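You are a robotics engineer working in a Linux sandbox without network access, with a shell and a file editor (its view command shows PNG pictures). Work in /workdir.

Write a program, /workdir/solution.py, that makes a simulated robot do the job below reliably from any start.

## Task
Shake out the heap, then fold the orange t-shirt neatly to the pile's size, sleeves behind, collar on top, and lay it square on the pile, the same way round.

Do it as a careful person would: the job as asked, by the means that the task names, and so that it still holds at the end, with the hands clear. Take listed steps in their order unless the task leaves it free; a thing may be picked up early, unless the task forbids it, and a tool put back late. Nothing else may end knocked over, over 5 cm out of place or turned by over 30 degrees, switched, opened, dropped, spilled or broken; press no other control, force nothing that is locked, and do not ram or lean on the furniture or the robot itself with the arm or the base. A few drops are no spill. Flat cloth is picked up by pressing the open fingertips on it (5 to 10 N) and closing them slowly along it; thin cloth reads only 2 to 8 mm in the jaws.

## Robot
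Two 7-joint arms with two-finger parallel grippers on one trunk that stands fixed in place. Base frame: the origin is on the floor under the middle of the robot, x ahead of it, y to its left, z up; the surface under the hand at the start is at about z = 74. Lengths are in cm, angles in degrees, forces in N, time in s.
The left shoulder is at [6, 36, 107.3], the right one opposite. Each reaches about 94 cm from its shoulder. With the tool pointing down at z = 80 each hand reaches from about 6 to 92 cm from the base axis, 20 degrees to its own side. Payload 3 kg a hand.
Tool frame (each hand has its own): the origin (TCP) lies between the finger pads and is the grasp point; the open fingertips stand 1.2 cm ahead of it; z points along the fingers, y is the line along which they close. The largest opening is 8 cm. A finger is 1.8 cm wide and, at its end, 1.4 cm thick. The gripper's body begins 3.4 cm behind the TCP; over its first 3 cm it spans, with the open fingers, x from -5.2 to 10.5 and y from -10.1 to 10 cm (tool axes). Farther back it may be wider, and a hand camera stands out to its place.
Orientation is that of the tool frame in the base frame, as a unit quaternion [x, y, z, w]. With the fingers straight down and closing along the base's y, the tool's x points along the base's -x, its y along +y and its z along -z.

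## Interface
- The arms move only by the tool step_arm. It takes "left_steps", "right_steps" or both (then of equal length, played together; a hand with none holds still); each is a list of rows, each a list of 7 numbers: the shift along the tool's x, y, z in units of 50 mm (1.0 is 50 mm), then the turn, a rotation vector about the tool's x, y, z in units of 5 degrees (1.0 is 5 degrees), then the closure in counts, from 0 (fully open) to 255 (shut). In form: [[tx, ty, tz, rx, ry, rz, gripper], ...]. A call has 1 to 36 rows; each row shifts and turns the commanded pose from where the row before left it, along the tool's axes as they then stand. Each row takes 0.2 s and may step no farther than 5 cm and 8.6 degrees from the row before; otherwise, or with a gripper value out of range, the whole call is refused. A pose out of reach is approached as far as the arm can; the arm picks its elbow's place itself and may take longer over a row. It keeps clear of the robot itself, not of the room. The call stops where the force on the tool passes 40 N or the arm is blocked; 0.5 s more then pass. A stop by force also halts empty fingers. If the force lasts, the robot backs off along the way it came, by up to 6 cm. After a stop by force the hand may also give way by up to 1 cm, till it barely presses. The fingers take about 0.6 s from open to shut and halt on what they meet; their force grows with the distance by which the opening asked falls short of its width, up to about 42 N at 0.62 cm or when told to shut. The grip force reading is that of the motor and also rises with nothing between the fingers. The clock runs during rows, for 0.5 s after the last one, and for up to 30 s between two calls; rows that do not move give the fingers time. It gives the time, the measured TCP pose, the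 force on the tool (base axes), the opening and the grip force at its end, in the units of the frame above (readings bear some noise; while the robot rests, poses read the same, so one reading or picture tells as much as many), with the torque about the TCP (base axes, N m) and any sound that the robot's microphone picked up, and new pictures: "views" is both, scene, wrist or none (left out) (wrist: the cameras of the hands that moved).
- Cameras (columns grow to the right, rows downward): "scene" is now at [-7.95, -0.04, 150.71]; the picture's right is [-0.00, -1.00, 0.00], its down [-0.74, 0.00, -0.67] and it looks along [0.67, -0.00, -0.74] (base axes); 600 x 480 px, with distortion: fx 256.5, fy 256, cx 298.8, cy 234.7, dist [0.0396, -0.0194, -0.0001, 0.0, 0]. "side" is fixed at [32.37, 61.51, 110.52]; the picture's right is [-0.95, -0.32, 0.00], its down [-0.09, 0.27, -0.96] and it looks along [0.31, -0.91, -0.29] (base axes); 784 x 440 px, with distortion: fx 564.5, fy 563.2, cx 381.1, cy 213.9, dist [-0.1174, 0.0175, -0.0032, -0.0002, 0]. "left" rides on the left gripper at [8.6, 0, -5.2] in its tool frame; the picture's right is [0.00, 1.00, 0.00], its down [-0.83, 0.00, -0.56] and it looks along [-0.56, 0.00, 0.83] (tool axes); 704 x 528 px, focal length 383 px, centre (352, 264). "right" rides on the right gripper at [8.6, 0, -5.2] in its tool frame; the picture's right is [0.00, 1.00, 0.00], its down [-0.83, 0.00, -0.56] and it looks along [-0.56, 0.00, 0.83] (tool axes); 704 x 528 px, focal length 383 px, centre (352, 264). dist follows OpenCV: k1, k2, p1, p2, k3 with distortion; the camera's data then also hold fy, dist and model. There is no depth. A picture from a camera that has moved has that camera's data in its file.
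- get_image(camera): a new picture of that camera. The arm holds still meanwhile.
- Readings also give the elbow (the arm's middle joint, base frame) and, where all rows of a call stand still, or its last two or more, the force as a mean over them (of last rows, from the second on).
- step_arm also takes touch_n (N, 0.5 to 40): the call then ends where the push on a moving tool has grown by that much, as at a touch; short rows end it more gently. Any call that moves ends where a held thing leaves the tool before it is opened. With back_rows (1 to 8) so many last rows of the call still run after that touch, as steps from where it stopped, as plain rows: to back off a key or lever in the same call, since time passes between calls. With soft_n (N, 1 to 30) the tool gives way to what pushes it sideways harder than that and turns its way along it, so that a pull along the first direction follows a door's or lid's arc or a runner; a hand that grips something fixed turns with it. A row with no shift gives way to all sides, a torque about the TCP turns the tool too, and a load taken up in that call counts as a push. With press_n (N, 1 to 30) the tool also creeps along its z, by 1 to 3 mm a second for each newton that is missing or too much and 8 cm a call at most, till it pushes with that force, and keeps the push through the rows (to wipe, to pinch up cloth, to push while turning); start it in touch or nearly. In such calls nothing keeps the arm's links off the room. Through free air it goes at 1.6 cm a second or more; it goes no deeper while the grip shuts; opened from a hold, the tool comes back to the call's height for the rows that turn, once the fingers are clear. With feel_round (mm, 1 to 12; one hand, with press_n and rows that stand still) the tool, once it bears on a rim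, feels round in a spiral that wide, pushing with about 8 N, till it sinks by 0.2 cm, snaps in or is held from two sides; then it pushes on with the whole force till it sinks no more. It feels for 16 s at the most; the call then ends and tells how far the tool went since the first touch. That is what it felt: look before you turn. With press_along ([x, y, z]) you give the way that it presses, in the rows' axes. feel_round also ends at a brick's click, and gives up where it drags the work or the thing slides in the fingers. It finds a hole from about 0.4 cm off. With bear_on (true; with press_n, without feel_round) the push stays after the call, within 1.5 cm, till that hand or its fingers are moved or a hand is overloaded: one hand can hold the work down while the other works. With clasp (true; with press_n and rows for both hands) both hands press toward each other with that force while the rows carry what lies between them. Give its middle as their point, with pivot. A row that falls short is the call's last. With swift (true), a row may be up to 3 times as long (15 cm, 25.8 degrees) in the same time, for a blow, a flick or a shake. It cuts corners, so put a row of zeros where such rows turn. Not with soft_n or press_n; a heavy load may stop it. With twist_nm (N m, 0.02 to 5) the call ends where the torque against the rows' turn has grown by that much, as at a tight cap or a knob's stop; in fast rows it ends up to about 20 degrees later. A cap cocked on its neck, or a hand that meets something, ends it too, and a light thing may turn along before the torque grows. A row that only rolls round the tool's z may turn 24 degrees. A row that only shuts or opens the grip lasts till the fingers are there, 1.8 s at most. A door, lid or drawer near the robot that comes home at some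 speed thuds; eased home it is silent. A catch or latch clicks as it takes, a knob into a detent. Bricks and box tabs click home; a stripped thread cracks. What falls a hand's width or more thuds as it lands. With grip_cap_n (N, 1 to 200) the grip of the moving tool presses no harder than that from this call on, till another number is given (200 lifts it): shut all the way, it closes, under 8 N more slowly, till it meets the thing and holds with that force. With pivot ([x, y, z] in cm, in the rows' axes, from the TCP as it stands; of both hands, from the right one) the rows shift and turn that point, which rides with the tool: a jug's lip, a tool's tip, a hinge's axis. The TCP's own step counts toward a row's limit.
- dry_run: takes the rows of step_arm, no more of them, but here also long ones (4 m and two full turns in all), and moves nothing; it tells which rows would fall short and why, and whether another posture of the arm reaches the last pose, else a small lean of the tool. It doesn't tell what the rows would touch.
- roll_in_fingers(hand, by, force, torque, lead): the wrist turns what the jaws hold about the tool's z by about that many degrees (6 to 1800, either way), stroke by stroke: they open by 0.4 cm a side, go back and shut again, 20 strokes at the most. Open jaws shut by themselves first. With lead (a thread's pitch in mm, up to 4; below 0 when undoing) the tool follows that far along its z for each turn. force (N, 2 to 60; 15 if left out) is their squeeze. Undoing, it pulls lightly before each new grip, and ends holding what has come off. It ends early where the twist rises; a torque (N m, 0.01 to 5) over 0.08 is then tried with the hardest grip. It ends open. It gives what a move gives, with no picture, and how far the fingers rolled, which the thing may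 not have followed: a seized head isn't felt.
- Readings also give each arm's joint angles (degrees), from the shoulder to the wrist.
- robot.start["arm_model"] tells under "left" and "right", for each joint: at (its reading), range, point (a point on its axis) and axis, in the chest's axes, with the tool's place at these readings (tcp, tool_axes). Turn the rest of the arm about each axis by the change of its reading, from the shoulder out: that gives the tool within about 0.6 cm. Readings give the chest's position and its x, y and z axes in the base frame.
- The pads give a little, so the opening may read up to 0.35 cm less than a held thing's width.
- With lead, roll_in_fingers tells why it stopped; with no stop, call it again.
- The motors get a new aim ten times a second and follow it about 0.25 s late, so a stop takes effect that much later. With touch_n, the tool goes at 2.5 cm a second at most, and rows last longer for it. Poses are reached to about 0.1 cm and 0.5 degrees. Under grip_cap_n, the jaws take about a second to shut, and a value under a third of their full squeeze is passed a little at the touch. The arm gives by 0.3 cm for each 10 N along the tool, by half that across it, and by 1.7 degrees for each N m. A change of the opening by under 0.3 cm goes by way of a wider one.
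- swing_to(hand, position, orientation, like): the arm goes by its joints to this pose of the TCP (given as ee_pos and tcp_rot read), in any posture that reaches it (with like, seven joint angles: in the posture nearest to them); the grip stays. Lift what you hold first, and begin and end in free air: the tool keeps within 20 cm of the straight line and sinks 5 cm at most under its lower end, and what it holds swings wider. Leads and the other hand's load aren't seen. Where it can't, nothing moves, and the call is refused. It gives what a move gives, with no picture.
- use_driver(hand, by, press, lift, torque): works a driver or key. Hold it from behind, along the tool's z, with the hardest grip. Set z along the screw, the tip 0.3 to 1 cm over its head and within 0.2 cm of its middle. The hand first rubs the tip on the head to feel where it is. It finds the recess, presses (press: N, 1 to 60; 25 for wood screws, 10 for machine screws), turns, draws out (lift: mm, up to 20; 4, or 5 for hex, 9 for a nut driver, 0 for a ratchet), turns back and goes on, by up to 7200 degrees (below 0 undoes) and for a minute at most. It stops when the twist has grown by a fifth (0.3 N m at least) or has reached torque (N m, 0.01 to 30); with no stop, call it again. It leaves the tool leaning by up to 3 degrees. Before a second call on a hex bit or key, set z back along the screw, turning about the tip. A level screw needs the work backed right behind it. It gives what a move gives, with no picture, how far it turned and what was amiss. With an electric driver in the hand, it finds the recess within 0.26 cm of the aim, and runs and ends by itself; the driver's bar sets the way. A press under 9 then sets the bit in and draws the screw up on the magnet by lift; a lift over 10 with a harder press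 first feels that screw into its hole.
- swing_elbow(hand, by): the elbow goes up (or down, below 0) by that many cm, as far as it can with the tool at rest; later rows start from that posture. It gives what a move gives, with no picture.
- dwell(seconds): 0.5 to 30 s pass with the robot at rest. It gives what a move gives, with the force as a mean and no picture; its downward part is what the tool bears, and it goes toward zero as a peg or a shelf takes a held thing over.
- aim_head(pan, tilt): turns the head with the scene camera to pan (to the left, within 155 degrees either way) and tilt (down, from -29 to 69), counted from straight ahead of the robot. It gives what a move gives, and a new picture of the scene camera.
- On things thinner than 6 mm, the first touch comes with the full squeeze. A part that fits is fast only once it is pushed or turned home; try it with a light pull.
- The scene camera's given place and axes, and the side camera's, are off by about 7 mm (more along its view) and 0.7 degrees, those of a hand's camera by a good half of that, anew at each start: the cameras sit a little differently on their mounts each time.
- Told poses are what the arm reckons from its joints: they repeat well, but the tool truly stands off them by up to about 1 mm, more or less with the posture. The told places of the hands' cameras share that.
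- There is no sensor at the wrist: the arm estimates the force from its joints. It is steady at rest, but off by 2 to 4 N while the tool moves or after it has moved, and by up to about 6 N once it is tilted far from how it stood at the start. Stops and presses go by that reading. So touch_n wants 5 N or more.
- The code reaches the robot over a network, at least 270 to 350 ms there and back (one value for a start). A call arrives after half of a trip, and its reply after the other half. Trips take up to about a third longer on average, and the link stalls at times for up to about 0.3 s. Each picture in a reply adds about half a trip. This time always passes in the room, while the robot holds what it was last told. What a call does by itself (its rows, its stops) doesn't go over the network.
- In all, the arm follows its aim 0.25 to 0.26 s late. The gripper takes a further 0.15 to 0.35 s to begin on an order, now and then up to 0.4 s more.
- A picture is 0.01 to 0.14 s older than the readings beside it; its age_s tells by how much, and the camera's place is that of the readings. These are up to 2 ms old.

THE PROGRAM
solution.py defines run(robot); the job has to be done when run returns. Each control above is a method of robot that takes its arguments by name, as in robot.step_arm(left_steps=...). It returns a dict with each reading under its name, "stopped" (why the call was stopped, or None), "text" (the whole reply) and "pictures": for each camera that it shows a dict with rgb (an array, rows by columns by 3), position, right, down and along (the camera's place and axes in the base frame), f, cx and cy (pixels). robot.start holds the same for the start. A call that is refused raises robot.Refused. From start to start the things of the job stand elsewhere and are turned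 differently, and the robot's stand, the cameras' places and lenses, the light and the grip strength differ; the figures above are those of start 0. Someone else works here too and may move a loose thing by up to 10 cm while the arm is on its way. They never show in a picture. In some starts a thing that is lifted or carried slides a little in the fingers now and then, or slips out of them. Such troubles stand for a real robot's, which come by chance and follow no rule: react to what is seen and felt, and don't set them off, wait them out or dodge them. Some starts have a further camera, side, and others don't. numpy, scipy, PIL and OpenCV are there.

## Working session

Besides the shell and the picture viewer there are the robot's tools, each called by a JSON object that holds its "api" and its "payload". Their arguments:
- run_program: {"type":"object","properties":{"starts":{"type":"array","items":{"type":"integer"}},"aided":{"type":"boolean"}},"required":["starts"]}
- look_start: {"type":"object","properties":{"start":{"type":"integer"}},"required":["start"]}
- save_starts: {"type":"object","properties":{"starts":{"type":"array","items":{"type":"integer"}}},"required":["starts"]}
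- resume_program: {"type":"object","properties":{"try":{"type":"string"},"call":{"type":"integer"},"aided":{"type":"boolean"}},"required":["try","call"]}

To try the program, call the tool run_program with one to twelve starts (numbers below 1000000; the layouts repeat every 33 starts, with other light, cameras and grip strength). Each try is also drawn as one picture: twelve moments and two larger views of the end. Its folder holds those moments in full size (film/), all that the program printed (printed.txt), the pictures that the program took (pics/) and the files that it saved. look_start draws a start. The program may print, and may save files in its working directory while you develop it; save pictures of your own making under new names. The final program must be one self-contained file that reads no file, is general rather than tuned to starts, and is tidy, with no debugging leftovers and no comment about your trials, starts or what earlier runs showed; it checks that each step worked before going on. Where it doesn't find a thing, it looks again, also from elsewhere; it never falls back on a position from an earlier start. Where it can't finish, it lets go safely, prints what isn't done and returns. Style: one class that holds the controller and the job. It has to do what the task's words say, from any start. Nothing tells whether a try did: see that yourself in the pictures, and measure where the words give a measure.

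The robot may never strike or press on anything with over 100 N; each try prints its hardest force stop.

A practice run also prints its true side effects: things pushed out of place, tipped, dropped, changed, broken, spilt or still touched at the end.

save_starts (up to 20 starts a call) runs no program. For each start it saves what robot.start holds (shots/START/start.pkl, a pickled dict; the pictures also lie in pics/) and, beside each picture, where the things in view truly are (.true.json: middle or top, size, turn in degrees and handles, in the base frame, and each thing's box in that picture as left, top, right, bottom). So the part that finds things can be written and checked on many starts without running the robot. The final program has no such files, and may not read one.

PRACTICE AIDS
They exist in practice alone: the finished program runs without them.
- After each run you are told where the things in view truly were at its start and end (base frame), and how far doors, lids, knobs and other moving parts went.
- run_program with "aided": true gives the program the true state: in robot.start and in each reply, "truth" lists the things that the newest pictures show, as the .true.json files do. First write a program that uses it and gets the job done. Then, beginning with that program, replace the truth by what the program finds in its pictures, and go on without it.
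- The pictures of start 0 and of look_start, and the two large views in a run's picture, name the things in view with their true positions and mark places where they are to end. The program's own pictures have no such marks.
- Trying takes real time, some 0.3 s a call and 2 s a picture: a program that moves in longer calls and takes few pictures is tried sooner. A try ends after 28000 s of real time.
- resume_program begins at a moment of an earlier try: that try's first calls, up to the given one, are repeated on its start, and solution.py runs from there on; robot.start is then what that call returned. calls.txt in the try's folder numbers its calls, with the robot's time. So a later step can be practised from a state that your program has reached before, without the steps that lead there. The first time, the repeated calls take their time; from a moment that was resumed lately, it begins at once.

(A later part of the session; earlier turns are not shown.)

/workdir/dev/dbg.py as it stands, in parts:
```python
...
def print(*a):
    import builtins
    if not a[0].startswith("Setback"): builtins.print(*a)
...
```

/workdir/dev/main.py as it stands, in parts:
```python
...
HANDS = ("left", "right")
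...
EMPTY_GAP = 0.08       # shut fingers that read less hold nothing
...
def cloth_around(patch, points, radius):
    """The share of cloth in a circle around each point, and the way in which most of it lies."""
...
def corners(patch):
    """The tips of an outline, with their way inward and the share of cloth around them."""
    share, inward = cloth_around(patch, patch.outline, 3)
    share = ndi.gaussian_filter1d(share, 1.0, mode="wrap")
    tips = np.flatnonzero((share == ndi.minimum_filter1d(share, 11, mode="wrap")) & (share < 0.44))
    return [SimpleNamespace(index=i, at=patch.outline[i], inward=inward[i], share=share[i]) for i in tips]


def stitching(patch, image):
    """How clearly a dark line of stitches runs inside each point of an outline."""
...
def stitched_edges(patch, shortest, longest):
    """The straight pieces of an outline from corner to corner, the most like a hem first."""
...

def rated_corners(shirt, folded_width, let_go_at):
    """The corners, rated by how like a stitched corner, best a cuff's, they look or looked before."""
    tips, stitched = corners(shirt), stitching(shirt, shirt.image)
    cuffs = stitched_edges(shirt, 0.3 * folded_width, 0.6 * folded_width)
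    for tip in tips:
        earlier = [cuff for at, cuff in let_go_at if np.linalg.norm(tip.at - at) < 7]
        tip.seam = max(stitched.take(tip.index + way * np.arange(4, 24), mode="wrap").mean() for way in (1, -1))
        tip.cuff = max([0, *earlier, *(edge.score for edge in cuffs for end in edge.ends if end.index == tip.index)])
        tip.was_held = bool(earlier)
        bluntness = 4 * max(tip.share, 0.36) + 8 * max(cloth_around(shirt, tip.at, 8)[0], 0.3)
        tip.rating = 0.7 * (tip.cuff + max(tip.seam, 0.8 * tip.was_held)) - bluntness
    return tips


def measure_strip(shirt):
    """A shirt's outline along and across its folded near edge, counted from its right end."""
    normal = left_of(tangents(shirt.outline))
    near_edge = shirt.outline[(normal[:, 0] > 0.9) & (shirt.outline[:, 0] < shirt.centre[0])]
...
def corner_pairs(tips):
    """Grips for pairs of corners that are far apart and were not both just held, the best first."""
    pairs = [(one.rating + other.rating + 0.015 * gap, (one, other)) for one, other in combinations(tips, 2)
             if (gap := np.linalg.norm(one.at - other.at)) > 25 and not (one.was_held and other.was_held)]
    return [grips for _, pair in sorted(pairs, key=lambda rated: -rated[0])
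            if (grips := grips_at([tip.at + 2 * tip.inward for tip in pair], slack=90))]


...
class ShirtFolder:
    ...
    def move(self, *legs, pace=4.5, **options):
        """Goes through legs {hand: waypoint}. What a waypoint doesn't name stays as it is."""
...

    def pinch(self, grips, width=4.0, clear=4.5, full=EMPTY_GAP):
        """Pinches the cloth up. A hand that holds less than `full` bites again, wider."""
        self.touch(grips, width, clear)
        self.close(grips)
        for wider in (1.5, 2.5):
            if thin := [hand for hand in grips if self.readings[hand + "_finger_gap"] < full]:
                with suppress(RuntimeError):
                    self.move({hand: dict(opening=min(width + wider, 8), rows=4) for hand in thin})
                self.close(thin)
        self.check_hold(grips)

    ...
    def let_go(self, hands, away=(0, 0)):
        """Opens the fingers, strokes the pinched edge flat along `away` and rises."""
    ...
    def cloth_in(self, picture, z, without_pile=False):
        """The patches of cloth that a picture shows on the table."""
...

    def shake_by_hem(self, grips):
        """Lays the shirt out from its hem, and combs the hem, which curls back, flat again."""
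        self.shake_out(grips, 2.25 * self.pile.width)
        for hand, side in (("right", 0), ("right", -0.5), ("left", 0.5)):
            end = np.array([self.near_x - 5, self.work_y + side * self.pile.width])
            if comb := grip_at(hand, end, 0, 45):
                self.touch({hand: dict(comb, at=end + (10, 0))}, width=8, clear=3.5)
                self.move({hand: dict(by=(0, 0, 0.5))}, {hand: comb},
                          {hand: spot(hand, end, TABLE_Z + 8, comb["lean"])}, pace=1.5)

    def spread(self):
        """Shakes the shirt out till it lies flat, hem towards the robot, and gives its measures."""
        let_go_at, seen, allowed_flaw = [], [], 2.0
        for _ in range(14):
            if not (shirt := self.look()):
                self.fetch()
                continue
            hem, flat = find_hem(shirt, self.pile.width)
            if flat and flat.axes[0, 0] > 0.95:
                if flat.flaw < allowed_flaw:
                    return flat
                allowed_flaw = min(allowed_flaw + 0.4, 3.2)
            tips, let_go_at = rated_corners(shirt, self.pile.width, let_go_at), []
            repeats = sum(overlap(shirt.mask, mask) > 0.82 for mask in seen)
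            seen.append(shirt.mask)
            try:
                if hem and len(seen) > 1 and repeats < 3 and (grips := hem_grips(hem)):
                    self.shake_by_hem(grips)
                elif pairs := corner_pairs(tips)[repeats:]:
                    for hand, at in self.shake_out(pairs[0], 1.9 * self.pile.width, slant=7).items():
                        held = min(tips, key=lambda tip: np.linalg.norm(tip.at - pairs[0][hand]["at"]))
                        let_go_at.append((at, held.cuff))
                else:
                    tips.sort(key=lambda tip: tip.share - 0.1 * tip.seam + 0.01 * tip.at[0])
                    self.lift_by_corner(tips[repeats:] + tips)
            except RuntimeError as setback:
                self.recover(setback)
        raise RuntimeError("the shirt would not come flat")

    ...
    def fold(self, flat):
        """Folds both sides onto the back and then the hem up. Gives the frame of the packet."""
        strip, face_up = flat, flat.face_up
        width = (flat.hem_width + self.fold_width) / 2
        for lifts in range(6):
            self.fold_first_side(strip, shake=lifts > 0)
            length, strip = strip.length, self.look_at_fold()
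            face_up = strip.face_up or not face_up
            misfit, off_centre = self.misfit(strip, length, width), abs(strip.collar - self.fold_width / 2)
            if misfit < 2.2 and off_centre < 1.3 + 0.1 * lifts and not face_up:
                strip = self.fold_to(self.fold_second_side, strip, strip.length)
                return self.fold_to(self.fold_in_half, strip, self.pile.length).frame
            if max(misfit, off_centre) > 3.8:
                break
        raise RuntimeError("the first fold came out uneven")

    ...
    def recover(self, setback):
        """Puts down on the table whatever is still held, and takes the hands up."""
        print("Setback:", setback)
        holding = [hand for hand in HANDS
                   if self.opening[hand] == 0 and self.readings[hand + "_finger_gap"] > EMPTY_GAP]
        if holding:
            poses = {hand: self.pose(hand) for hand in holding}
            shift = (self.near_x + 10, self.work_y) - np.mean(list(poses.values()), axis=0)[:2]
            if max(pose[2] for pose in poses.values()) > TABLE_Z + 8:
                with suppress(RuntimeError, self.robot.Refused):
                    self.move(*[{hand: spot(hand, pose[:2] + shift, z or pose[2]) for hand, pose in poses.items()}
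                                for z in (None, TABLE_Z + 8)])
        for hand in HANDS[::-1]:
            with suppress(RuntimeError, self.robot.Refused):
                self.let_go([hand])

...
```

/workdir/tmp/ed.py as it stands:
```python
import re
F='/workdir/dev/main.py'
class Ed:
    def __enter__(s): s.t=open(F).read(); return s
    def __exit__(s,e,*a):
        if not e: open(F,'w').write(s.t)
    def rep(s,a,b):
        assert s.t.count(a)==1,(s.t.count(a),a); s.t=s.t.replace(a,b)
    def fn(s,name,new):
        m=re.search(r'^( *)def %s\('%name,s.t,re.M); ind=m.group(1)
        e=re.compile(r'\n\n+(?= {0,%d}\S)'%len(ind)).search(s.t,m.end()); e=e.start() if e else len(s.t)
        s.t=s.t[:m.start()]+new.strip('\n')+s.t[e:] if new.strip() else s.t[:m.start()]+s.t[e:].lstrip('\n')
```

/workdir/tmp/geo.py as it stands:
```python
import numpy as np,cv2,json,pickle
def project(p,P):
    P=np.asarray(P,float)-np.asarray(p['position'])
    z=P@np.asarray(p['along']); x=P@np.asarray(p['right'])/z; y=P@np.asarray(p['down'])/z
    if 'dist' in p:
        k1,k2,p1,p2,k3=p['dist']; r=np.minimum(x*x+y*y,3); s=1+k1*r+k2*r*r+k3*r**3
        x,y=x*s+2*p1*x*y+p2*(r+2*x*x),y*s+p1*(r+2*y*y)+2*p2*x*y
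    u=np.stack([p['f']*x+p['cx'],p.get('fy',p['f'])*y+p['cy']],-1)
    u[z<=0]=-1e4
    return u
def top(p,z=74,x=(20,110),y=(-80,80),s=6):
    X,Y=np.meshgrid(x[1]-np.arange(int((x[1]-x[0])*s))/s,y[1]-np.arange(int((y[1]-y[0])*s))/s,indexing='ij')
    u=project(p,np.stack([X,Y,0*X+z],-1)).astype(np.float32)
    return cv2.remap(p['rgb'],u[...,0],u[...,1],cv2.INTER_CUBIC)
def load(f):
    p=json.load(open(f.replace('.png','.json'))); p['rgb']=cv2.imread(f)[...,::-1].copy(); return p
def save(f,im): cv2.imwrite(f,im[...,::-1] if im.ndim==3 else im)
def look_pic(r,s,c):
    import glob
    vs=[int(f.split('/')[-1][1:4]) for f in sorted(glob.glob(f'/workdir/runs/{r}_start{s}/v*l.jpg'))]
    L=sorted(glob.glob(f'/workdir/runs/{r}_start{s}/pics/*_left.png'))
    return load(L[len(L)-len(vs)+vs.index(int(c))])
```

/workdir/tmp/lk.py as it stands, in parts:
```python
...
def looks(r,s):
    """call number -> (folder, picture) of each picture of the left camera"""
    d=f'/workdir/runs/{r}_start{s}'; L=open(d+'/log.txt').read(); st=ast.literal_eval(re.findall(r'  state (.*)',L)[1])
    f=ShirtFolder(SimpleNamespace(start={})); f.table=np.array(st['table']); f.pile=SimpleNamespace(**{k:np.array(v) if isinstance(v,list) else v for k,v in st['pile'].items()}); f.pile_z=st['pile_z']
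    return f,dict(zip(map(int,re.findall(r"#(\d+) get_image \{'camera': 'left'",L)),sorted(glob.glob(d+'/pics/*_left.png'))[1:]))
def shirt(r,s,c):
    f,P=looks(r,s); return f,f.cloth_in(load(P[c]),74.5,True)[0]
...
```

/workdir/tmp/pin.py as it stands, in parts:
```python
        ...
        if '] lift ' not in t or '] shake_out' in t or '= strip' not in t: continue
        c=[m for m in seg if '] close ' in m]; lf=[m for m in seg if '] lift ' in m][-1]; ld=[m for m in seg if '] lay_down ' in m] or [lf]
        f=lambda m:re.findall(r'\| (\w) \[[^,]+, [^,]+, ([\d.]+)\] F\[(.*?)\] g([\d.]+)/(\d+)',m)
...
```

```bash
cd /workdir; cat tmp/sum.sh; cat dev/dbg.py; cat dev/mk.sh; cat tmp/mk.sh; ls; ls tries 2>/dev/null | tail -30; bash tmp/sum.sh 033 | cut -c1-260
```

```text
#!/bin/bash
# sum.sh RUN: setbacks of each start
for d in $(ls -d /workdir/runs/$1_start* | sort -V); do echo "== ${d##*start}: $(grep -c 'get_image.*left' $d/log.txt) looks"; grep -A1 "> recover" $d/log.txt | grep -v '^--' | paste - - | sed -E "s/  > recover //; s/\{\}\s+at//; s/stopped in row [0-9]+//; s/\(the readings.*one'//; s/'//g" | cut -c1-${2:-230}; grep -E "^[A-Za-z]*Error" $d/log.txt; done


# ---------------------------------------------------------------- development wrapper
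import re, time, traceback, inspect, pickle
T0 = time.time(); LIMIT = 1100
def log(*a):
    with open("log.txt", "a") as f: f.write(" ".join(map(str, a)) + "\n")
def brief(v):
    if isinstance(v, SimpleNamespace): return {k: brief(x) for k, x in vars(v).items() if np.size(x) < 5 and not isinstance(x, SimpleNamespace)}
    if isinstance(v, (tuple, list)): return [brief(x) for x in v]
    if isinstance(v, dict): return {k: brief(x) for k, x in v.items()}
    try: return np.round(np.asarray(v, float), 2).tolist() if v is not None else None
    except Exception: return str(v)
class Spy:
    def __init__(s, robot): s.r = robot; s.start = robot.start; s.Refused = robot.Refused; s.n = 0
    def __getattr__(s, name):
        def call(**kw):
            try: r = getattr(s.r, name)(**kw)
            except s.Refused as e: log("REFUSED", name, e); raise
            s.n += 1
            who = [f.function for f in inspect.stack(0)[1:7] if f.function not in ("move", "wrapped", "pre", "<genexpr>", "step_arm")][0]
            if "time" in r:
                log(f"#{s.n} [{time.time()-T0:.0f}s t={r['time']}] {who}", *[f"| {h[0]} {np.round(r[h+'_ee_pos'],1).tolist()} F{np.round(r[h+'_force']).astype(int).tolist()} g{r[h+'_finger_gap']}/{r[h+'_gripper_force']:.0f} e{np.round(r[h+'_elbow']).astype(int).tolist()}" for h in HANDS if h + "_steps" in kw or kw.get("hand") == h], "STOP " + str(r["stopped"])[11:80] if r["stopped"] else "")
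                s.text = r["text"]
                for l in s.text.split("\n"):
                    if l and not re.match(r"time|left_|right_|\w+ joints allow|chest|head pan|stops so far|stopped in row", l): log("    NOTE", l[:200])
                if r["time"] > LIMIT + s.start["time"]: raise TimeoutError("sim limit")
            else: log(f"#{s.n} {name} {kw}")
            t = r.get("truth") if r.get("pictures") else None
            for x in (t.get("things") if isinstance(t, dict) else t) or []:
                if "own_corners" in x: log("      truth", {k: v for k, v in x.items() if k in ("own_corners", "lies_open", "neck", "top_z")})
            return r
        return call
def traced(name):
    f = getattr(ShirtFolder, name)
    def wrapped(self, *a, **k):
        if name in ("pinch", "recover"): log("  >", name, brief(a), k)
        if name == "recover": log("    at", [f.name for f in traceback.extract_tb(a[0].__traceback__) if f.name not in ("wrapped", "pre")], "|", [l[:260] for l in self.robot.text.split("\n") if "short" in l])
        r = f(self, *a, **k)
        if name == "view_pile": log("  = top", brief(frame_of(r, heading(self.pile.axis))))
        if name in ("survey", "find_pile"): log("  state", brief({k: v for k, v in vars(self).items() if k in ("pile", "pile_z", "camera_error", "table", "near_x", "work_y")}))
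        if name in ("look", "view_pile") and r is not None:
            c = (self.near_x + 20, self.work_y) if name == "look" else self.pile.centre
            im = r.image.copy(); cv2.polylines(im, [to_pixels(r.outline).round().astype(np.int32)], True, (0, 0, 255), 1)
            self._v = (f"v{self.robot.n:03d}{name[0]}.jpg", im, to_pixels(c).astype(int)); draw(self, [])
        return r
    def pre(self, *a, **k):
        if name == "pinch" and hasattr(self, "_v") and a[0]: draw(self, [(g["at"], g["yaw"]) for g in a[0].values() if g])
        return wrapped(self, *a, **k)
    setattr(ShirtFolder, name, pre)
def draw(self, grips):
    f, im, c = self._v
    for at, yaw in grips:
        cv2.line(im, *[tuple(to_pixels(at + s * direction(yaw + 90)).round().astype(int).tolist()) for s in (-2, 2)], (255, 0, 255), 2)
    cv2.imwrite(f, cv2.getRectSubPix(im, (460, 420), (float(c[0]), float(c[1])))[..., ::-1], [1, 92])
for n in ("survey", "find_pile", "view_pile", "look", "pinch", "recover"): traced(n)
def gtrace(name):
    f = globals()[name]
    def g(*a):
        r = f(*a)
        if name == "find_hem": log("  = area %.0f" % a[0].area, "hem", bool(r[0]), brief(r[1]))
        else: log("  = strip", {k: brief(getattr(r, k)) for k in ("origin", "length", "collar", "hem_width")}, brief(r.frame))
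        return r
    globals()[name] = g
for n in ("find_hem", "measure_strip"): gtrace(n)
def print(*a):
    import builtins
    if not a[0].startswith("Setback"): builtins.print(*a)
def start_no(robot):
    return KEYS.get(str(np.round(robot.start["left_ee_pos"], 1).tolist()), -1)
def run(robot):
    try:
        log("start", start_no(robot)); experiment(Spy(robot), start_no(robot))
    except Exception as e:
        log(traceback.format_exc()); print("EXC", repr(e)[:150])
def experiment(robot, no): ShirtFolder(robot).run()
#!/bin/bash
# mk.sh [experiment file]: builds the debug solution.py and runs it on the mock
cd /workdir
python3 - > dev/keys.py <<'P'
import pickle,glob,numpy as np
print("KEYS =",{str(np.round(pickle.load(open(f,'rb'))['left_ee_pos'],1).tolist()):int(f.split('/')[1]) for f in glob.glob('shots/*/start.pkl')})
P
cat dev/main.py dev/dbg.py dev/keys.py $1 > solution.py
#!/bin/bash
cd /workdir/tmp; for s in ${@:-13 21 19}; do timeout 190 python3 mock.py $s | head -8; grep -vE "^#" mock/log.txt | cut -c1-150 | grep -E "recover| at |Error" | head -4; grep -E "^#.*t=" mock/log.txt | tail -1 | cut -c1-60; done
dev
pics
runs
shots
solution.py
start0
tmp
== 99: 14 looks
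== 100: 11 looks
== 101: 12 looks
== 102: 9 looks
== 104: 11 looks
== 105: 11 looks
== 106: 11 looks
== 107: 11 looks
== 108: 9 looks
== 109: 11 looks
== 110: 11 looks
== 111: 15 looks
```

```bash
cd /workdir/tmp; cp ../dev/main.py ../dev/main_v34.py; python3 - <<'P'
from ed import Ed
with Ed() as e:
    e.rep('''        if all(grips.values()) and room > best_room:''','''        if all(grips.values()) and 5 < line < 155 and room > best_room:''')
    e.rep('''    flaw = np.linalg.norm(expected[:, None] - shirt.outline, axis=2).min(1).max()
''','''    uneven = np.linalg.norm(expected[:, None] - shirt.outline, axis=2).min(1).max()
    flaw = max(uneven, 1.37 * width - along.max(), along.max() / 1.39 - width)
''')
    e.rep('''hem_width=width, flaw=max(flaw, 1.37 * width - along.max()), face_up=shirt.face_up)''','''hem_width=width, flaw=flaw, face_up=shirt.face_up)''')
P
grep -h "= area" ../runs/03[234]_*/log.txt | grep "'length'" | python3 -c "
import sys,re,ast
R=[]
for l in sys.stdin:
    d=ast.literal_eval(l[l.index('{'):].strip())
    R.append((d['flaw'],d['length'],d['hem_width']))
for f,L,w in sorted(R):
    if f<3.3: print(f,L,w,round(L/w,2),round(L/1.39-w,1), round(1.37*w-L,1))
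" | column -c 200
```

```text
bash: column: command not found
Exception ignored on flushing sys.stdout:
BrokenPipeError: [Errno 32] Broken pipe
```

```bash
cd /workdir/tmp; grep -h "= area" ../runs/03[234]_*/log.txt | grep "'length'" | python3 -c "
import sys,re,ast
R=[]
for l in sys.stdin:
    d=ast.literal_eval(l[l.index('{'):].strip())
    R.append((d['flaw'],d['length'],d['hem_width']))
for f,L,w in sorted(R):
    if f<3.3: print(f,round(L,1),round(w,1),round(L/w,2),round(L/1.39-w,1), round(1.37*w-L,1))
" | paste - - -
```

```text
0.37 42.7 31.0 1.38 -0.2 -0.3	0.64 42.7 31.5 1.36 -0.8 0.5	0.73 44.3 30.4 1.45 1.4 -2.6
0.73 44.4 31.7 1.4 0.2 -0.9	0.75 43.0 31.4 1.37 -0.4 -0.1	0.78 44.2 32.3 1.37 -0.5 -0.0
0.79 44.0 31.4 1.4 0.2 -1.0	0.8 44.9 32.9 1.36 -0.7 0.3	0.88 44.6 32.2 1.38 -0.1 -0.4
0.89 44.5 32.0 1.39 -0.0 -0.6	0.9 44.7 32.4 1.38 -0.3 -0.3	0.98 43.1 31.3 1.38 -0.3 -0.3
0.99 42.4 28.5 1.49 2.0 -3.4	1.0 44.2 31.6 1.4 0.3 -1.0	1.0 44.3 32.0 1.39 -0.1 -0.5
1.01 44.1 31.9 1.38 -0.2 -0.4	1.04 44.5 32.4 1.37 -0.4 -0.1	1.12 44.2 32.0 1.38 -0.2 -0.3
1.14 44.1 32.6 1.35 -0.9 0.6	1.17 44.0 31.0 1.42 0.7 -1.6	1.17 45.0 32.1 1.4 0.3 -1.0
1.22 43.0 30.7 1.4 0.3 -1.0	1.24 44.8 32.0 1.4 0.2 -0.9	1.25 44.0 32.1 1.37 -0.4 -0.1
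1.29 44.4 32.8 1.35 -0.9 0.5	1.34 44.4 32.3 1.38 -0.3 -0.2	1.35 43.8 31.6 1.39 -0.1 -0.5
1.39 44.0 31.6 1.39 0.1 -0.7	1.4 43.0 30.4 1.41 0.5 -1.3	1.44 44.3 31.9 1.39 -0.1 -0.6
1.44 44.8 31.5 1.42 0.8 -1.7	1.45 44.0 32.0 1.38 -0.3 -0.2	1.5 43.1 31.5 1.37 -0.5 0.1
1.5 43.5 31.9 1.36 -0.6 0.2	1.55 45.2 30.0 1.51 2.6 -4.2	1.64 44.3 32.0 1.38 -0.2 -0.4
1.65 44.8 31.6 1.42 0.6 -1.5	1.66 45.1 31.8 1.42 0.7 -1.6	1.7 44.8 32.3 1.39 -0.0 -0.6
1.77 44.6 32.1 1.39 0.0 -0.7	1.85 43.0 31.6 1.36 -0.6 0.2	2.0 43.9 30.9 1.42 0.7 -1.6
2.02 44.4 31.9 1.39 0.1 -0.8	2.05 43.5 30.7 1.41 0.5 -1.4	2.17 44.2 31.6 1.4 0.2 -0.9
2.3 43.0 31.6 1.36 -0.7 0.3	2.33 43.4 31.7 1.37 -0.4 -0.1	2.33 43.5 29.9 1.45 1.4 -2.5
2.4 43.6 31.2 1.4 0.2 -0.9	2.44 45.1 31.4 1.44 1.0 -2.1	2.45 43.7 28.9 1.51 2.6 -4.2
2.45 43.8 31.6 1.39 -0.1 -0.5	2.47 41.7 32.2 1.29 -2.2 2.5	2.72 44.5 32.0 1.39 0.1 -0.7
2.98 40.2 31.2 1.29 -2.2 2.5	3.02 43.4 30.8 1.41 0.4 -1.2	
```

```bash
cd /workdir/tmp; python3 - <<'P'
from ed import Ed
with Ed() as e:
    e.rep('''            if misfit < 2.2 and off_centre < 1.3 + 0.1 * lifts and not face_up:''',
'''            sleeve_shows = strip.across.max() > strip.waist_width + 4
            if misfit < 2.2 and off_centre < 1.3 + 0.1 * lifts and sleeve_shows and not face_up:''')
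    e.rep('''    def pinch(self, grips, width=4.0, clear=4.5, full=EMPTY_GAP):''','''    def pinch(self, grips, width=4.0, clear=4.5, full=0):''')
    e.rep('''            with suppress(RuntimeError, self.robot.Refused):
                self.let_go([hand])''','''            with suppress(RuntimeError, self.robot.Refused):
                self.move({hand: dict(by=(0, 0, 0.5))})
            with suppress(RuntimeError, self.robot.Refused):
                self.let_go([hand])''')
    e.fn('rated_corners','''def rated_corners(shirt, folded_width, let_go_at):
    """The corners, rated by how like a stitched corner, best a cuff's, they look or looked before.

    A corner that has been held three times running is left out.
    """
    tips, stitched = corners(shirt), stitching(shirt, shirt.image)
    cuffs = stitched_edges(shirt, 0.3 * folded_width, 0.6 * folded_width)
    for tip in tips:
        earlier = [held for at, held in let_go_at if np.linalg.norm(tip.at - at) < 7]
        tip.times_held = max((held.times_held + 1 for held in earlier), default=0)
        tip.seam = max(stitched.take(tip.index + way * np.arange(4, 24), mode="wrap").mean() for way in (1, -1))
        tip.cuff = max([0, *(held.cuff for held in earlier),
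                        *(edge.score for edge in cuffs for end in edge.ends if end.index == tip.index)])
        bluntness = 4 * max(tip.share, 0.36) + 8 * max(cloth_around(shirt, tip.at, 8)[0], 0.3)
        tip.rating = 0.7 * (tip.cuff + max(tip.seam, 0.8 * bool(earlier))) - bluntness
    return [tip for tip in tips if tip.times_held < 3]
''')
    e.rep('not (one.was_held and other.was_held)','not (one.times_held and other.times_held)')
    e.rep('let_go_at.append((at, held.cuff))','let_go_at.append((at, held))')
P
diff ../dev/main_v34.py ../dev/main.py; cat lk.py; cat t17.py
```

```text
226c226,227
<     flaw = np.linalg.norm(expected[:, None] - shirt.outline, axis=2).min(1).max()
---
>     uneven = np.linalg.norm(expected[:, None] - shirt.outline, axis=2).min(1).max()
>     flaw = max(uneven, 1.37 * width - along.max(), along.max() / 1.39 - width)
228c229
<                            hem_width=width, flaw=max(flaw, 1.37 * width - along.max()), face_up=shirt.face_up)
---
>                            hem_width=width, flaw=flaw, face_up=shirt.face_up)
242c243,246
<     """The corners, rated by how like a stitched corner, best a cuff's, they look or looked before."""
---
>     """The corners, rated by how like a stitched corner, best a cuff's, they look or looked before.
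> 
>     A corner that has been held three times running is left out.
>     """
246c250,251
<         earlier = [cuff for at, cuff in let_go_at if np.linalg.norm(tip.at - at) < 7]
---
>         earlier = [held for at, held in let_go_at if np.linalg.norm(tip.at - at) < 7]
>         tip.times_held = max((held.times_held + 1 for held in earlier), default=0)
248,249c253,254
<         tip.cuff = max([0, *earlier, *(edge.score for edge in cuffs for end in edge.ends if end.index == tip.index)])
<         tip.was_held = bool(earlier)
---
>         tip.cuff = max([0, *(held.cuff for held in earlier),
>                         *(edge.score for edge in cuffs for end in edge.ends if end.index == tip.index)])
251,252c256,257
<         tip.rating = 0.7 * (tip.cuff + max(tip.seam, 0.8 * tip.was_held)) - bluntness
<     return tips
---
>         tip.rating = 0.7 * (tip.cuff + max(tip.seam, 0.8 * bool(earlier))) - bluntness
>     return [tip for tip in tips if tip.times_held < 3]
331c336
<         if all(grips.values()) and room > best_room:
---
>         if all(grips.values()) and 5 < line < 155 and room > best_room:
345c350
<              if (gap := np.linalg.norm(one.at - other.at)) > 25 and not (one.was_held and other.was_held)]
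---
>              if (gap := np.linalg.norm(one.at - other.at)) > 25 and not (one.times_held and other.times_held)]
450c455
<     def pinch(self, grips, width=4.0, clear=4.5, full=EMPTY_GAP):
---
>     def pinch(self, grips, width=4.0, clear=4.5, full=0):
707c712
<                         let_go_at.append((at, held.cuff))
---
>                         let_go_at.append((at, held))
803c808,809
<             if misfit < 2.2 and off_centre < 1.3 + 0.1 * lifts and not face_up:
---
>             sleeve_shows = strip.across.max() > strip.waist_width + 4
>             if misfit < 2.2 and off_centre < 1.3 + 0.1 * lifts and sleeve_shows and not face_up:
886a893,894
>             with suppress(RuntimeError, self.robot.Refused):
>                 self.move({hand: dict(by=(0, 0, 0.5))})
import sys,glob,re,ast,numpy as np
sys.path[:0]=['/workdir/dev','/workdir/tmp']
from geo import *
from main import *
def looks(r,s):
    """call number -> (folder, picture) of each picture of the left camera"""
    d=f'/workdir/runs/{r}_start{s}'; L=open(d+'/log.txt').read(); st=ast.literal_eval(re.findall(r'  state (.*)',L)[1])
    f=ShirtFolder(SimpleNamespace(start={})); f.table=np.array(st['table']); f.pile=SimpleNamespace(**{k:np.array(v) if isinstance(v,list) else v for k,v in st['pile'].items()}); f.pile_z=st['pile_z']
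    return f,dict(zip(map(int,re.findall(r"#(\d+) get_image \{'camera': 'left'",L)),sorted(glob.glob(d+'/pics/*_left.png'))[1:]))
def shirt(r,s,c):
    f,P=looks(r,s); return f,f.cloth_in(load(P[c]),74.5,True)[0]
if __name__=='__main__':
    for a in sys.argv[1:]:
        r,s,c=a.split(':'); f,p=shirt(r,s,int(c)); W=f.pile.width
        print(a,'W%.1f'%W,[(round(e.length,1),round(e.score,2),[(t.at.round().tolist(),round(t.share,2)) for t in e.ends]) for e in stitched_edges(p,1.2*W,2.05*W)[:2]])
from lk import *
R=[]
for r in sys.argv[1:]:
  for d in glob.glob(f'/workdir/runs/{r}_start*'):
    T=open(d+'/log.txt').read(); L=T.split('\n')
    for i,l in enumerate(L):
        if '> pinch' not in l: continue
        g=ast.literal_eval(l[l.index('['):l.rindex('] {')+1])[0]
        if not g or len(g)<2 or not all(g.values()): continue
        nx=[m for m in L[i+1:i+14]]; t='\n'.join(nx)
        if '] touch' not in nx[0]: continue
        kind='first' if 'full' in l else 'second' if 'fold_second' in t.split('> pinch')[0] else 'half' if 'fold_in_half' in t.split('> pinch')[0] else 'spread' if 'shake_out' in t else 'first'
        A=[np.linspace(SHOULDER[h][:2],g[h]['at']) for h in HANDS]; room=np.linalg.norm(A[0][:,None]-A[1],axis=2).min()
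        e=[ast.literal_eval(x) for x in re.findall(r' e(\[.*?\])',nx[0])]
        bad='BLOCK' if 'blocked' in nx[0] else 'MEET' if 'meet' in nx[1] else ''
        R.append((kind,round(room,1),round(nearest_turn(heading(np.subtract(g['left']['at'],g['right']['at'])),90,360)),[round(g[h]['yaw']-easy_yaw(h,np.array(g[h]['at']))) for h in HANDS],[np.round(g[h]['at']).astype(int).tolist() for h in HANDS],e[1],bad,d.split('/')[-1][1:].replace('_start',':')))
for k in('first','second','half'):
    Q=[x for x in R if x[0]==k]; print(k,len(Q),'room',min(x[1] for x in Q),'elbow y',min(x[5][1] for x in Q),[x for x in Q if x[6]])
Q=sorted(x for x in R if x[0]=='spread'); print(len(Q),np.percentile([x[1] for x in Q],[5,10,25,50]))
for x in Q:
    if x[1]<19 or x[6] or x[5][1]<-37: print(*x[1:])
```

```bash
cd /workdir/tmp; cat > t18.py <<'P'
from lk import *
from multiprocessing import Pool
def one(d):
    r,s=re.search(r'(\d+)_start(\d+)',d).groups()
    L=open(d+'/log.txt').read().split('\n'); f,P=looks(r,s); out=[]
    for i,l in enumerate(L):
        if l.startswith('  = strip'):
            c=int(re.findall(r'#(\d+) get_image','\n'.join(L[:i]))[-1])
            p=f.cloth_in(load(P[c]),74.5,True)[0]; st=measure_strip(p)
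            if st.hem_width>21.5: out.append(round(float(st.across.max()-st.waist_width),1))
    # holds
    chain=[];cnt={}
    for i,l in enumerate(L):
        if '> pinch' in l:
            g=ast.literal_eval(l[l.index('['):l.rindex('] {')+1])[0]
            t='\n'.join(L[i+1:i+30]).split('> pinch')[0]
            if g and len(g)==2 and 'shake_out' in t:
                m=[x for x in t.split('\n') if '] lay_down' in x]
                if not m: cnt={};continue
                n={h:max([c+1 for at,c in cnt.values() if np.linalg.norm(np.array(at[:2])-g[h]['at'])<8],default=0) for h in g}
                pl=[ast.literal_eval(x) for x in re.findall(r'\| \w (\[.*?\])',m[-1])]
                hem='shake_by_hem' in t
                cnt={} if hem else {h:(p,n[h]) for h,p in zip(HANDS,pl)}
                chain.append(('H' if hem else '')+str(max(n.values())))
    return r,s,out,' '.join(chain)
with Pool(4) as p:
    for x in p.map(one,sorted(glob.glob('/workdir/runs/03[234]_start*'))): print(*x)
P
python3 t18.py
```

```text
032 59 [8.8] 0 H0
032 61 [9.2, 8.6] 0 1 1 2 1 2 H0
032 62 [9.3] 0 1 1 2 1 0 1 1 H0 H0 0 H1
032 63 [9.2, 9.6] 0 1 H0
032 64 [8.9] 0 1 H0 H0
032 65 [8.5, 9.4] 0 1 H0 H0
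032 70 [9.0, 8.9] 0 1 H0
032 80 [8.9, 9.1] 0 1 H0
032 81 [10.0, 7.8] 0 1 H0
032 82 [9.0, 8.5] 0 1 1 0 H0
032 83 [8.8] 0 1 H0
032 85 [9.8, 8.1] 0 1 H0
033 100 [9.6, 8.5] 0 1 H0
033 101 [9.0, 8.5] 0 1 H0 H0
033 102 [8.9] 0 H0
033 104 [9.7, 7.7] 0 1 H0
033 105 [8.2, 8.4] 0 1 H0
033 106 [9.8, 7.8] 0 1 H0
033 107 [7.9] 0 1 H0 H0
033 108 [9.1] 0 H0
033 109 [9.2] 0 0 H0 H0
033 110 [9.4] 0 1 H0 H0
033 111 [8.3, 8.8] 0 1 1 H2 0 1 H0
033 99 [9.3, 8.4] 0 1 H0 0 0 H0
034 0 [9.7, 7.9, 8.8, 8.4] 0 1 H0 0 0 1 H0
034 1 [9.2] 0 1 0 H0
034 10 [8.5, 7.3, 2.0, 6.9, 0.1, 9.5, 6.5, 2.0, 5.9] 0 1 1 H0 0 1 1 H0 0 1 2 1
034 11 [8.7] 0 1 H0 0 1 1 1 2 3 4 5 6 7 8 9
034 2 [9.1, 7.6] 0 1 1 2 3 H1 H0 0 1 1 2 H0
034 3 [9.0, 9.2, 7.4] 0 1 H0 0 1 H0 H0 H0
034 4 [9.8, 7.7, 9.8] 0 1 H0 0 1 H1 H0 0 1 H0
034 5 [8.4, 9.9, 8.5, 9.0] 0 1 H0 0 1 2 3 H0
034 6 [9.2, 8.5] 0 1 H0
034 7 [9.2, 9.0, 8.9] 0 1 H0 0 1 1 0 1 H0 H0 H0
034 8 [8.8, 9.4] 0 0 H0
034 9 [8.7] 0 1 H2 0 H0
```

```bash
cd /workdir/tmp; python3 - <<'P'
from ed import Ed
with Ed() as e:
    e.rep('held three times running','held four times running')
    e.rep('tip.times_held < 3','tip.times_held < 4')
P
cd ..; bash dev/mk.sh; bash tmp/mk.sh 13; cp dev/main.py solution.py; python3 -c "import solution; print('ok')"; python3 -m pyflakes solution.py 2>&1 | head; awk 'length>120' solution.py; wc -l solution.py
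```

```text
EXC TimeoutError('sim limit')
  > recover ['the shirt does not lie square on the pile'] {}
    at ['run', 'square_up'] | []
  > recover ['the shirt would not come flat'] {}
    at ['run', 'spread'] | []
#647 [20s t=1101.9] draw_out | r [55.0, 0.5, 130.0] F[0, 0, 
ok
python3.13: No module named pyflakes
919 solution.py
```

{"api": "run_program", "payload": {"starts": [112,113,114,115,116,117,118,119,120,121,122,123]}}

```text
start 112: the program ran to its end; ended at 785 s after 261 calls; force stops 0; side effects: none; picture: runs/035_start112/film.png
truly, at the start (base frame, cm): orange painting t-shirt middle [69.5, 0.9, 76.2], its own corners (two of the hem, then the upper outer ends) [[64.7, -1.9, 74.3], [69.8, 1.5, 74.2], [73.4, -4.9, 74.1], [63.9, 11.9, 74.2]], the middle of its top edge [73.7, 4.9, 74.2], 22% lying open; folded orange t-shirt middle [65.7, -36.0, 78.1], turned -70.0 degrees; folded orange t-shirt middle [66.6, -35.0, 76.0], turned -73.0 degrees; shirt pile board middle [66.1, -35.4, 74.5], turned -71.0 degrees
truly, at the end (base frame, cm): orange painting t-shirt middle [64.4, -36.6, 80.4], its own corners (two of the hem, then the upper outer ends) [[71.7, -28.1, 79.9], [73.2, -35.2, 79.3], [65.7, -29.1, 80.9], [66.3, -39.3, 80.1]], the middle of its top edge [75.4, -33.1, 80.2], 27% lying open; folded orange t-shirt middle [65.7, -36.0, 78.1], turned -70.0 degrees; folded orange t-shirt middle [66.6, -35.0, 76.0], turned -73.0 degrees; shirt pile board middle [66.1, -35.4, 74.5], turned -71.0 degrees

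start 113: the program ran to its end; ended at 489 s after 161 calls; force stops 0; side effects: none; picture: runs/035_start113/film.png
truly, at the start (base frame, cm): orange painting t-shirt middle [63.4, 4.7, 76.2], its own corners (two of the hem, then the upper outer ends) [[58.6, 1.9, 74.3], [63.7, 5.3, 74.2], [67.3, -1.1, 74.1], [57.8, 15.7, 74.2]], the middle of its top edge [67.6, 8.7, 74.2], 22% lying open; folded orange t-shirt middle [62.7, -23.1, 78.1], turned -98.0 degrees; folded orange t-shirt middle [63.7, -23.4, 76.0], turned -101.0 degrees; shirt pile board middle [63.3, -22.7, 74.5], turned -99.0 degrees
truly, at the end (base frame, cm): orange painting t-shirt middle [62.4, -23.0, 80.4], its own corners (two of the hem, then the upper outer ends) [[72.0, -19.0, 79.3], [71.0, -28.4, 79.4], [68.0, -18.5, 80.9], [62.6, -27.4, 80.1]], the middle of its top edge [74.6, -25.4, 78.6], 29% lying open; folded orange t-shirt middle [62.7, -23.1, 78.1], turned -98.0 degrees; folded orange t-shirt middle [63.7, -23.4, 76.0], turned -101.0 degrees; shirt pile board middle [63.3, -22.7, 74.5], turned -99.0 degrees

start 114: the program ran to its end; ended at 488 s after 162 calls; force stops 0; side effects: none; picture: runs/035_start114/film.png
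truly, at the start (base frame, cm): orange painting t-shirt middle [64.6, 0.3, 76.2], its own corners (two of the hem, then the upper outer ends) [[59.3, -1.5, 74.3], [65.0, 0.8, 74.2], [67.2, -6.2, 74.1], [61.4, 12.2, 74.2]], the middle of its top edge [69.5, 3.3, 74.2], 22% lying open; folded orange t-shirt middle [58.8, -28.0, 78.1], turned -121.0 degrees; folded orange t-shirt middle [59.6, -27.8, 76.0], turned -124.0 degrees; shirt pile board middle [59.5, -27.9, 74.5], turned -123.0 degrees
truly, at the end (base frame, cm): orange painting t-shirt middle [57.4, -27.2, 80.3], its own corners (two of the hem, then the upper outer ends) [[67.7, -27.2, 79.5], [63.3, -33.8, 79.9], [64.9, -24.5, 81.1], [56.8, -33.4, 80.8]], the middle of its top edge [68.4, -34.0, 79.3], 29% lying open; folded orange t-shirt middle [58.8, -28.0, 78.1], turned -122.0 degrees; folded orange t-shirt middle [59.6, -27.8, 76.0], turned -124.0 degrees; shirt pile board middle [59.5, -27.9, 74.5], turned -123.0 degrees

start 115: the program ran to its end; ended at 572 s after 186 calls; force stops 1, the hardest at 40 N; side effects: none; picture: runs/035_start115/film.png
truly, at the start (base frame, cm): orange painting t-shirt middle [65.0, 0.0, 76.2], its own corners (two of the hem, then the upper outer ends) [[60.1, -2.5, 74.3], [65.4, 0.6, 74.2], [68.5, -6.0, 74.1], [60.1, 11.3, 74.2]], the middle of its top edge [69.4, 3.7, 74.2], 22% lying open; folded orange t-shirt middle [59.7, -31.9, 78.1], turned -77.0 degrees; folded orange t-shirt middle [60.8, -30.7, 76.0], turned -80.0 degrees; shirt pile board middle [60.1, -31.4, 74.5], turned -79.0 degrees
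truly, at the end (base frame, cm): orange painting t-shirt middle [58.4, -32.0, 80.4], its own corners (two of the hem, then the upper outer ends) [[66.3, -23.7, 79.7], [69.3, -34.9, 79.3], [61.1, -25.1, 81.0], [60.2, -34.9, 80.3]], the middle of its top edge [70.3, -28.7, 79.3], 29% lying open; folded orange t-shirt middle [59.7, -31.9, 78.1], turned -77.0 degrees; folded orange t-shirt middle [60.8, -30.7, 76.0], turned -80.0 degrees; shirt pile board middle [60.2, -31.4, 74.5], turned -79.0 degrees

start 116: the program ran to its end; ended at 430 s after 143 calls; force stops 0; side effects: none; picture: runs/035_start116/film.png
truly, at the start (base frame, cm): orange painting t-shirt middle [62.0, -9.4, 76.2], its own corners (two of the hem, then the upper outer ends) [[56.8, -11.4, 74.3], [62.4, -8.9, 74.2], [64.8, -15.9, 74.1], [58.5, 2.4, 74.1]], the middle of its top edge [66.8, -6.3, 74.2], 22% lying open; folded orange t-shirt middle [64.3, -39.5, 78.1], turned -119.0 degrees; folded orange t-shirt middle [65.1, -39.2, 76.0], turned -121.0 degrees; shirt pile board middle [65.0, -39.4, 74.5], turned -120.0 degrees
truly, at the end (base frame, cm): orange painting t-shirt middle [63.8, -38.8, 80.4], its own corners (two of the hem, then the upper outer ends) [[73.3, -40.0, 79.7], [69.5, -46.3, 79.9], [69.9, -37.0, 80.7], [63.0, -45.1, 80.4]], the middle of its top edge [74.1, -44.9, 80.1], 28% lying open; folded orange t-shirt middle [64.3, -39.5, 78.1], turned -119.0 degrees; folded orange t-shirt middle [65.1, -39.2, 76.0], turned -121.0 degrees; shirt pile board middle [65.0, -39.4, 74.5], turned -120.0 degrees

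start 117: the program ran to its end; ended at 480 s after 158 calls; force stops 0; side effects: none; picture: runs/035_start117/film.png
truly, at the start (base frame, cm): orange painting t-shirt middle [61.9, -4.6, 76.2], its own corners (two of the hem, then the upper outer ends) [[57.4, -7.7, 74.3], [62.2, -3.9, 74.2], [66.2, -10.1, 74.1], [55.7, 6.0, 74.2]], the middle of its top edge [65.9, -0.3, 74.2], 22% lying open; folded orange t-shirt middle [56.4, -36.2, 78.1], turned -116.0 degrees; folded orange t-shirt middle [57.3, -35.8, 76.0], turned -119.0 degrees; shirt pile board middle [57.0, -36.0, 74.5], turned -118.0 degrees
truly, at the end (base frame, cm): orange painting t-shirt middle [55.2, -35.2, 80.3], its own corners (two of the hem, then the upper outer ends) [[66.1, -35.3, 79.5], [62.0, -42.0, 79.3], [61.6, -31.7, 81.0], [53.8, -40.0, 80.0]], the middle of its top edge [66.1, -41.0, 79.3], 28% lying open; folded orange t-shirt middle [56.4, -36.2, 78.1], turned -116.0 degrees; folded orange t-shirt middle [57.3, -35.8, 76.0], turned -119.0 degrees; shirt pile board middle [57.0, -36.0, 74.5], turned -118.0 degrees

start 118: the program ran to its end; ended at 514 s after 167 calls; force stops 0; side effects: none; picture: runs/035_start118/film.png
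truly, at the start (base frame, cm): orange painting t-shirt middle [66.4, -24.4, 76.2], its own corners (two of the hem, then the upper outer ends) [[61.3, -26.6, 74.3], [66.8, -23.8, 74.2], [69.5, -30.7, 74.1], [62.2, -12.8, 74.2]], the middle of its top edge [71.0, -21.0, 74.2], 22% lying open; folded orange t-shirt middle [62.6, -62.7, 78.1], turned -81.0 degrees; folded orange t-shirt middle [63.7, -61.6, 76.0], turned -84.0 degrees; shirt pile board middle [63.1, -62.2, 74.5], turned -82.0 degrees
truly, at the end (base frame, cm): orange painting t-shirt middle [61.1, -63.2, 80.4], its own corners (two of the hem, then the upper outer ends) [[70.6, -58.9, 80.2], [69.0, -65.6, 79.7], [64.7, -58.2, 80.6], [63.4, -68.8, 80.1]], the middle of its top edge [72.7, -60.8, 80.3], 27% lying open; folded orange t-shirt middle [62.6, -62.7, 78.1], turned -81.0 degrees; folded orange t-shirt middle [63.7, -61.6, 76.0], turned -84.0 degrees; shirt pile board middle [63.0, -62.2, 74.5], turned -82.0 degrees

start 119: the program ran to its end; ended at 466 s after 158 calls; force stops 0; side effects: none; picture: runs/035_start119/film.png
truly, at the start (base frame, cm): orange painting t-shirt middle [63.0, 4.9, 76.2], its own corners (two of the hem, then the upper outer ends) [[57.7, 3.2, 74.3], [63.5, 5.4, 74.2], [65.5, -1.7, 74.1], [60.2, 16.8, 74.2]], the middle of its top edge [68.0, 7.7, 74.2], 22% lying open; folded orange t-shirt middle [56.3, -33.5, 78.1], turned -76.0 degrees; folded orange t-shirt middle [57.2, -32.2, 76.0], turned -78.0 degrees; shirt pile board middle [56.6, -32.9, 74.5], turned -77.0 degrees
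truly, at the end (base frame, cm): orange painting t-shirt middle [54.1, -33.8, 80.3], its own corners (two of the hem, then the upper outer ends) [[62.5, -28.5, 79.6], [65.4, -35.2, 79.3], [55.7, -27.5, 81.6], [57.1, -38.4, 80.0]], the middle of its top edge [65.8, -31.1, 79.3], 27% lying open; folded orange t-shirt middle [56.3, -33.4, 78.1], turned -76.0 degrees; folded orange t-shirt middle [57.2, -32.2, 76.0], turned -78.0 degrees; shirt pile board middle [56.6, -32.9, 74.5], turned -77.0 degrees

start 120: the program ran to its end; ended at 881 s after 295 calls; force stops 0; side effects: none; picture: runs/035_start120/film.png
truly, at the start (base frame, cm): orange painting t-shirt middle [61.0, 9.7, 76.2], its own corners (two of the hem, then the upper outer ends) [[56.1, 7.0, 74.3], [61.3, 10.3, 74.2], [64.7, 3.8, 74.1], [55.6, 20.8, 74.1]], the middle of its top edge [65.2, 13.6, 74.2], 22% lying open; folded orange t-shirt middle [61.3, -17.8, 78.1], turned -111.0 degrees; folded orange t-shirt middle [62.2, -17.4, 76.0], turned -114.0 degrees; shirt pile board middle [61.9, -17.5, 74.5], turned -112.0 degrees
truly, at the end (base frame, cm): orange painting t-shirt middle [59.9, -16.7, 80.3], its own corners (two of the hem, then the upper outer ends) [[71.5, -15.6, 79.9], [65.4, -25.1, 79.3], [65.6, -13.1, 81.3], [58.8, -20.0, 79.8]], the middle of its top edge [71.7, -20.5, 79.3], 29% lying open; folded orange t-shirt middle [61.3, -17.8, 78.1], turned -111.0 degrees; folded orange t-shirt middle [62.2, -17.4, 76.0], turned -114.0 degrees; shirt pile board middle [61.9, -17.5, 74.5], turned -112.0 degrees
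Setback: stopped in row 1 (right hand): the arm was blocked (forearm on something outside); the commanded pose is now the measured one
Setback: stopped in row 1 (right hand): the arm was blocked (forearm on something outside); the commanded pose is now the measured one
Setback: stopped in row 1 (right hand): the arm was blocked (forearm on something outside); the commanded pose is now the measured one
Setback: a fold came out uneven

start 121: the program ran to its end; ended at 518 s after 174 calls; force stops 1, the hardest at 40 N; side effects: none; picture: runs/035_start121/film.png
truly, at the start (base frame, cm): orange painting t-shirt middle [62.2, 5.3, 76.2], its own corners (two of the hem, then the upper outer ends) [[57.1, 3.0, 74.3], [62.6, 5.9, 74.2], [65.4, -0.9, 74.1], [57.9, 16.8, 74.2]], the middle of its top edge [66.8, 8.8, 74.2], 22% lying open; folded orange t-shirt middle [58.7, -32.3, 78.1], turned -101.0 degrees; folded orange t-shirt middle [59.7, -32.6, 76.0], turned -103.0 degrees; shirt pile board middle [59.3, -32.0, 74.5], turned -102.0 degrees
truly, at the end (base frame, cm): orange painting t-shirt middle [57.1, -32.0, 80.4], its own corners (two of the hem, then the upper outer ends) [[65.7, -32.2, 79.8], [64.2, -37.6, 80.0], [62.6, -28.2, 81.1], [58.8, -37.2, 80.6]], the middle of its top edge [68.6, -34.5, 79.6], 28% lying open; folded orange t-shirt middle [58.7, -32.3, 78.1], turned -101.0 degrees; folded orange t-shirt middle [59.7, -32.5, 76.0], turned -103.0 degrees; shirt pile board middle [59.3, -32.0, 74.5], turned -102.0 degrees

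start 122: the program ran to its end; ended at 409 s after 131 calls; force stops 0; side effects: none; picture: runs/035_start122/film.png
truly, at the start (base frame, cm): orange painting t-shirt middle [65.9, 0.5, 76.2], its own corners (two of the hem, then the upper outer ends) [[61.0, -2.1, 74.3], [66.3, 1.1, 74.2], [69.5, -5.5, 74.1], [61.0, 11.8, 74.1]], the middle of its top edge [70.3, 4.2, 74.2], 22% lying open; folded orange t-shirt middle [56.1, -35.9, 78.1], turned -109.0 degrees; folded orange t-shirt middle [57.0, -35.6, 76.0], turned -111.0 degrees; shirt pile board middle [56.7, -35.6, 74.5], turned -110.0 degrees
truly, at the end (base frame, cm): orange painting t-shirt middle [54.3, -35.1, 80.3], its own corners (two of the hem, then the upper outer ends) [[63.3, -36.0, 79.9], [62.0, -41.2, 79.9], [59.9, -30.0, 80.7], [54.6, -41.4, 80.0]], the middle of its top edge [65.0, -40.8, 79.3], 27% lying open; folded orange t-shirt middle [56.1, -35.9, 78.1], turned -109.0 degrees; folded orange t-shirt middle [57.0, -35.6, 76.0], turned -111.0 degrees; shirt pile board middle [56.7, -35.6, 74.5], turned -110.0 degrees

start 123: the program ran to its end; ended at 559 s after 183 calls; force stops 0; side effects: none; picture: runs/035_start123/film.png
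truly, at the start (base frame, cm): orange painting t-shirt middle [52.9, 0.7, 76.2], its own corners (two of the hem, then the upper outer ends) [[47.6, -1.1, 74.3], [53.3, 1.2, 74.2], [55.4, -5.8, 74.1], [49.8, 12.6, 74.2]], the middle of its top edge [57.8, 3.7, 74.2], 22% lying open; folded orange t-shirt middle [56.1, -27.2, 78.1], turned -94.0 degrees; folded orange t-shirt middle [57.1, -27.3, 76.0], turned -97.0 degrees; shirt pile board middle [56.6, -26.8, 74.5], turned -95.0 degrees
truly, at the end (base frame, cm): orange painting t-shirt middle [54.9, -26.8, 80.4], its own corners (two of the hem, then the upper outer ends) [[63.8, -23.9, 80.0], [65.3, -31.7, 79.4], [58.3, -20.0, 81.7], [58.0, -32.4, 80.1]], the middle of its top edge [67.0, -27.7, 79.3], 26% lying open; folded orange t-shirt middle [56.1, -27.2, 78.1], turned -94.0 degrees; folded orange t-shirt middle [57.1, -27.3, 76.0], turned -97.0 degrees; shirt pile board middle [56.6, -26.8, 74.5], turned -95.0 degrees
```

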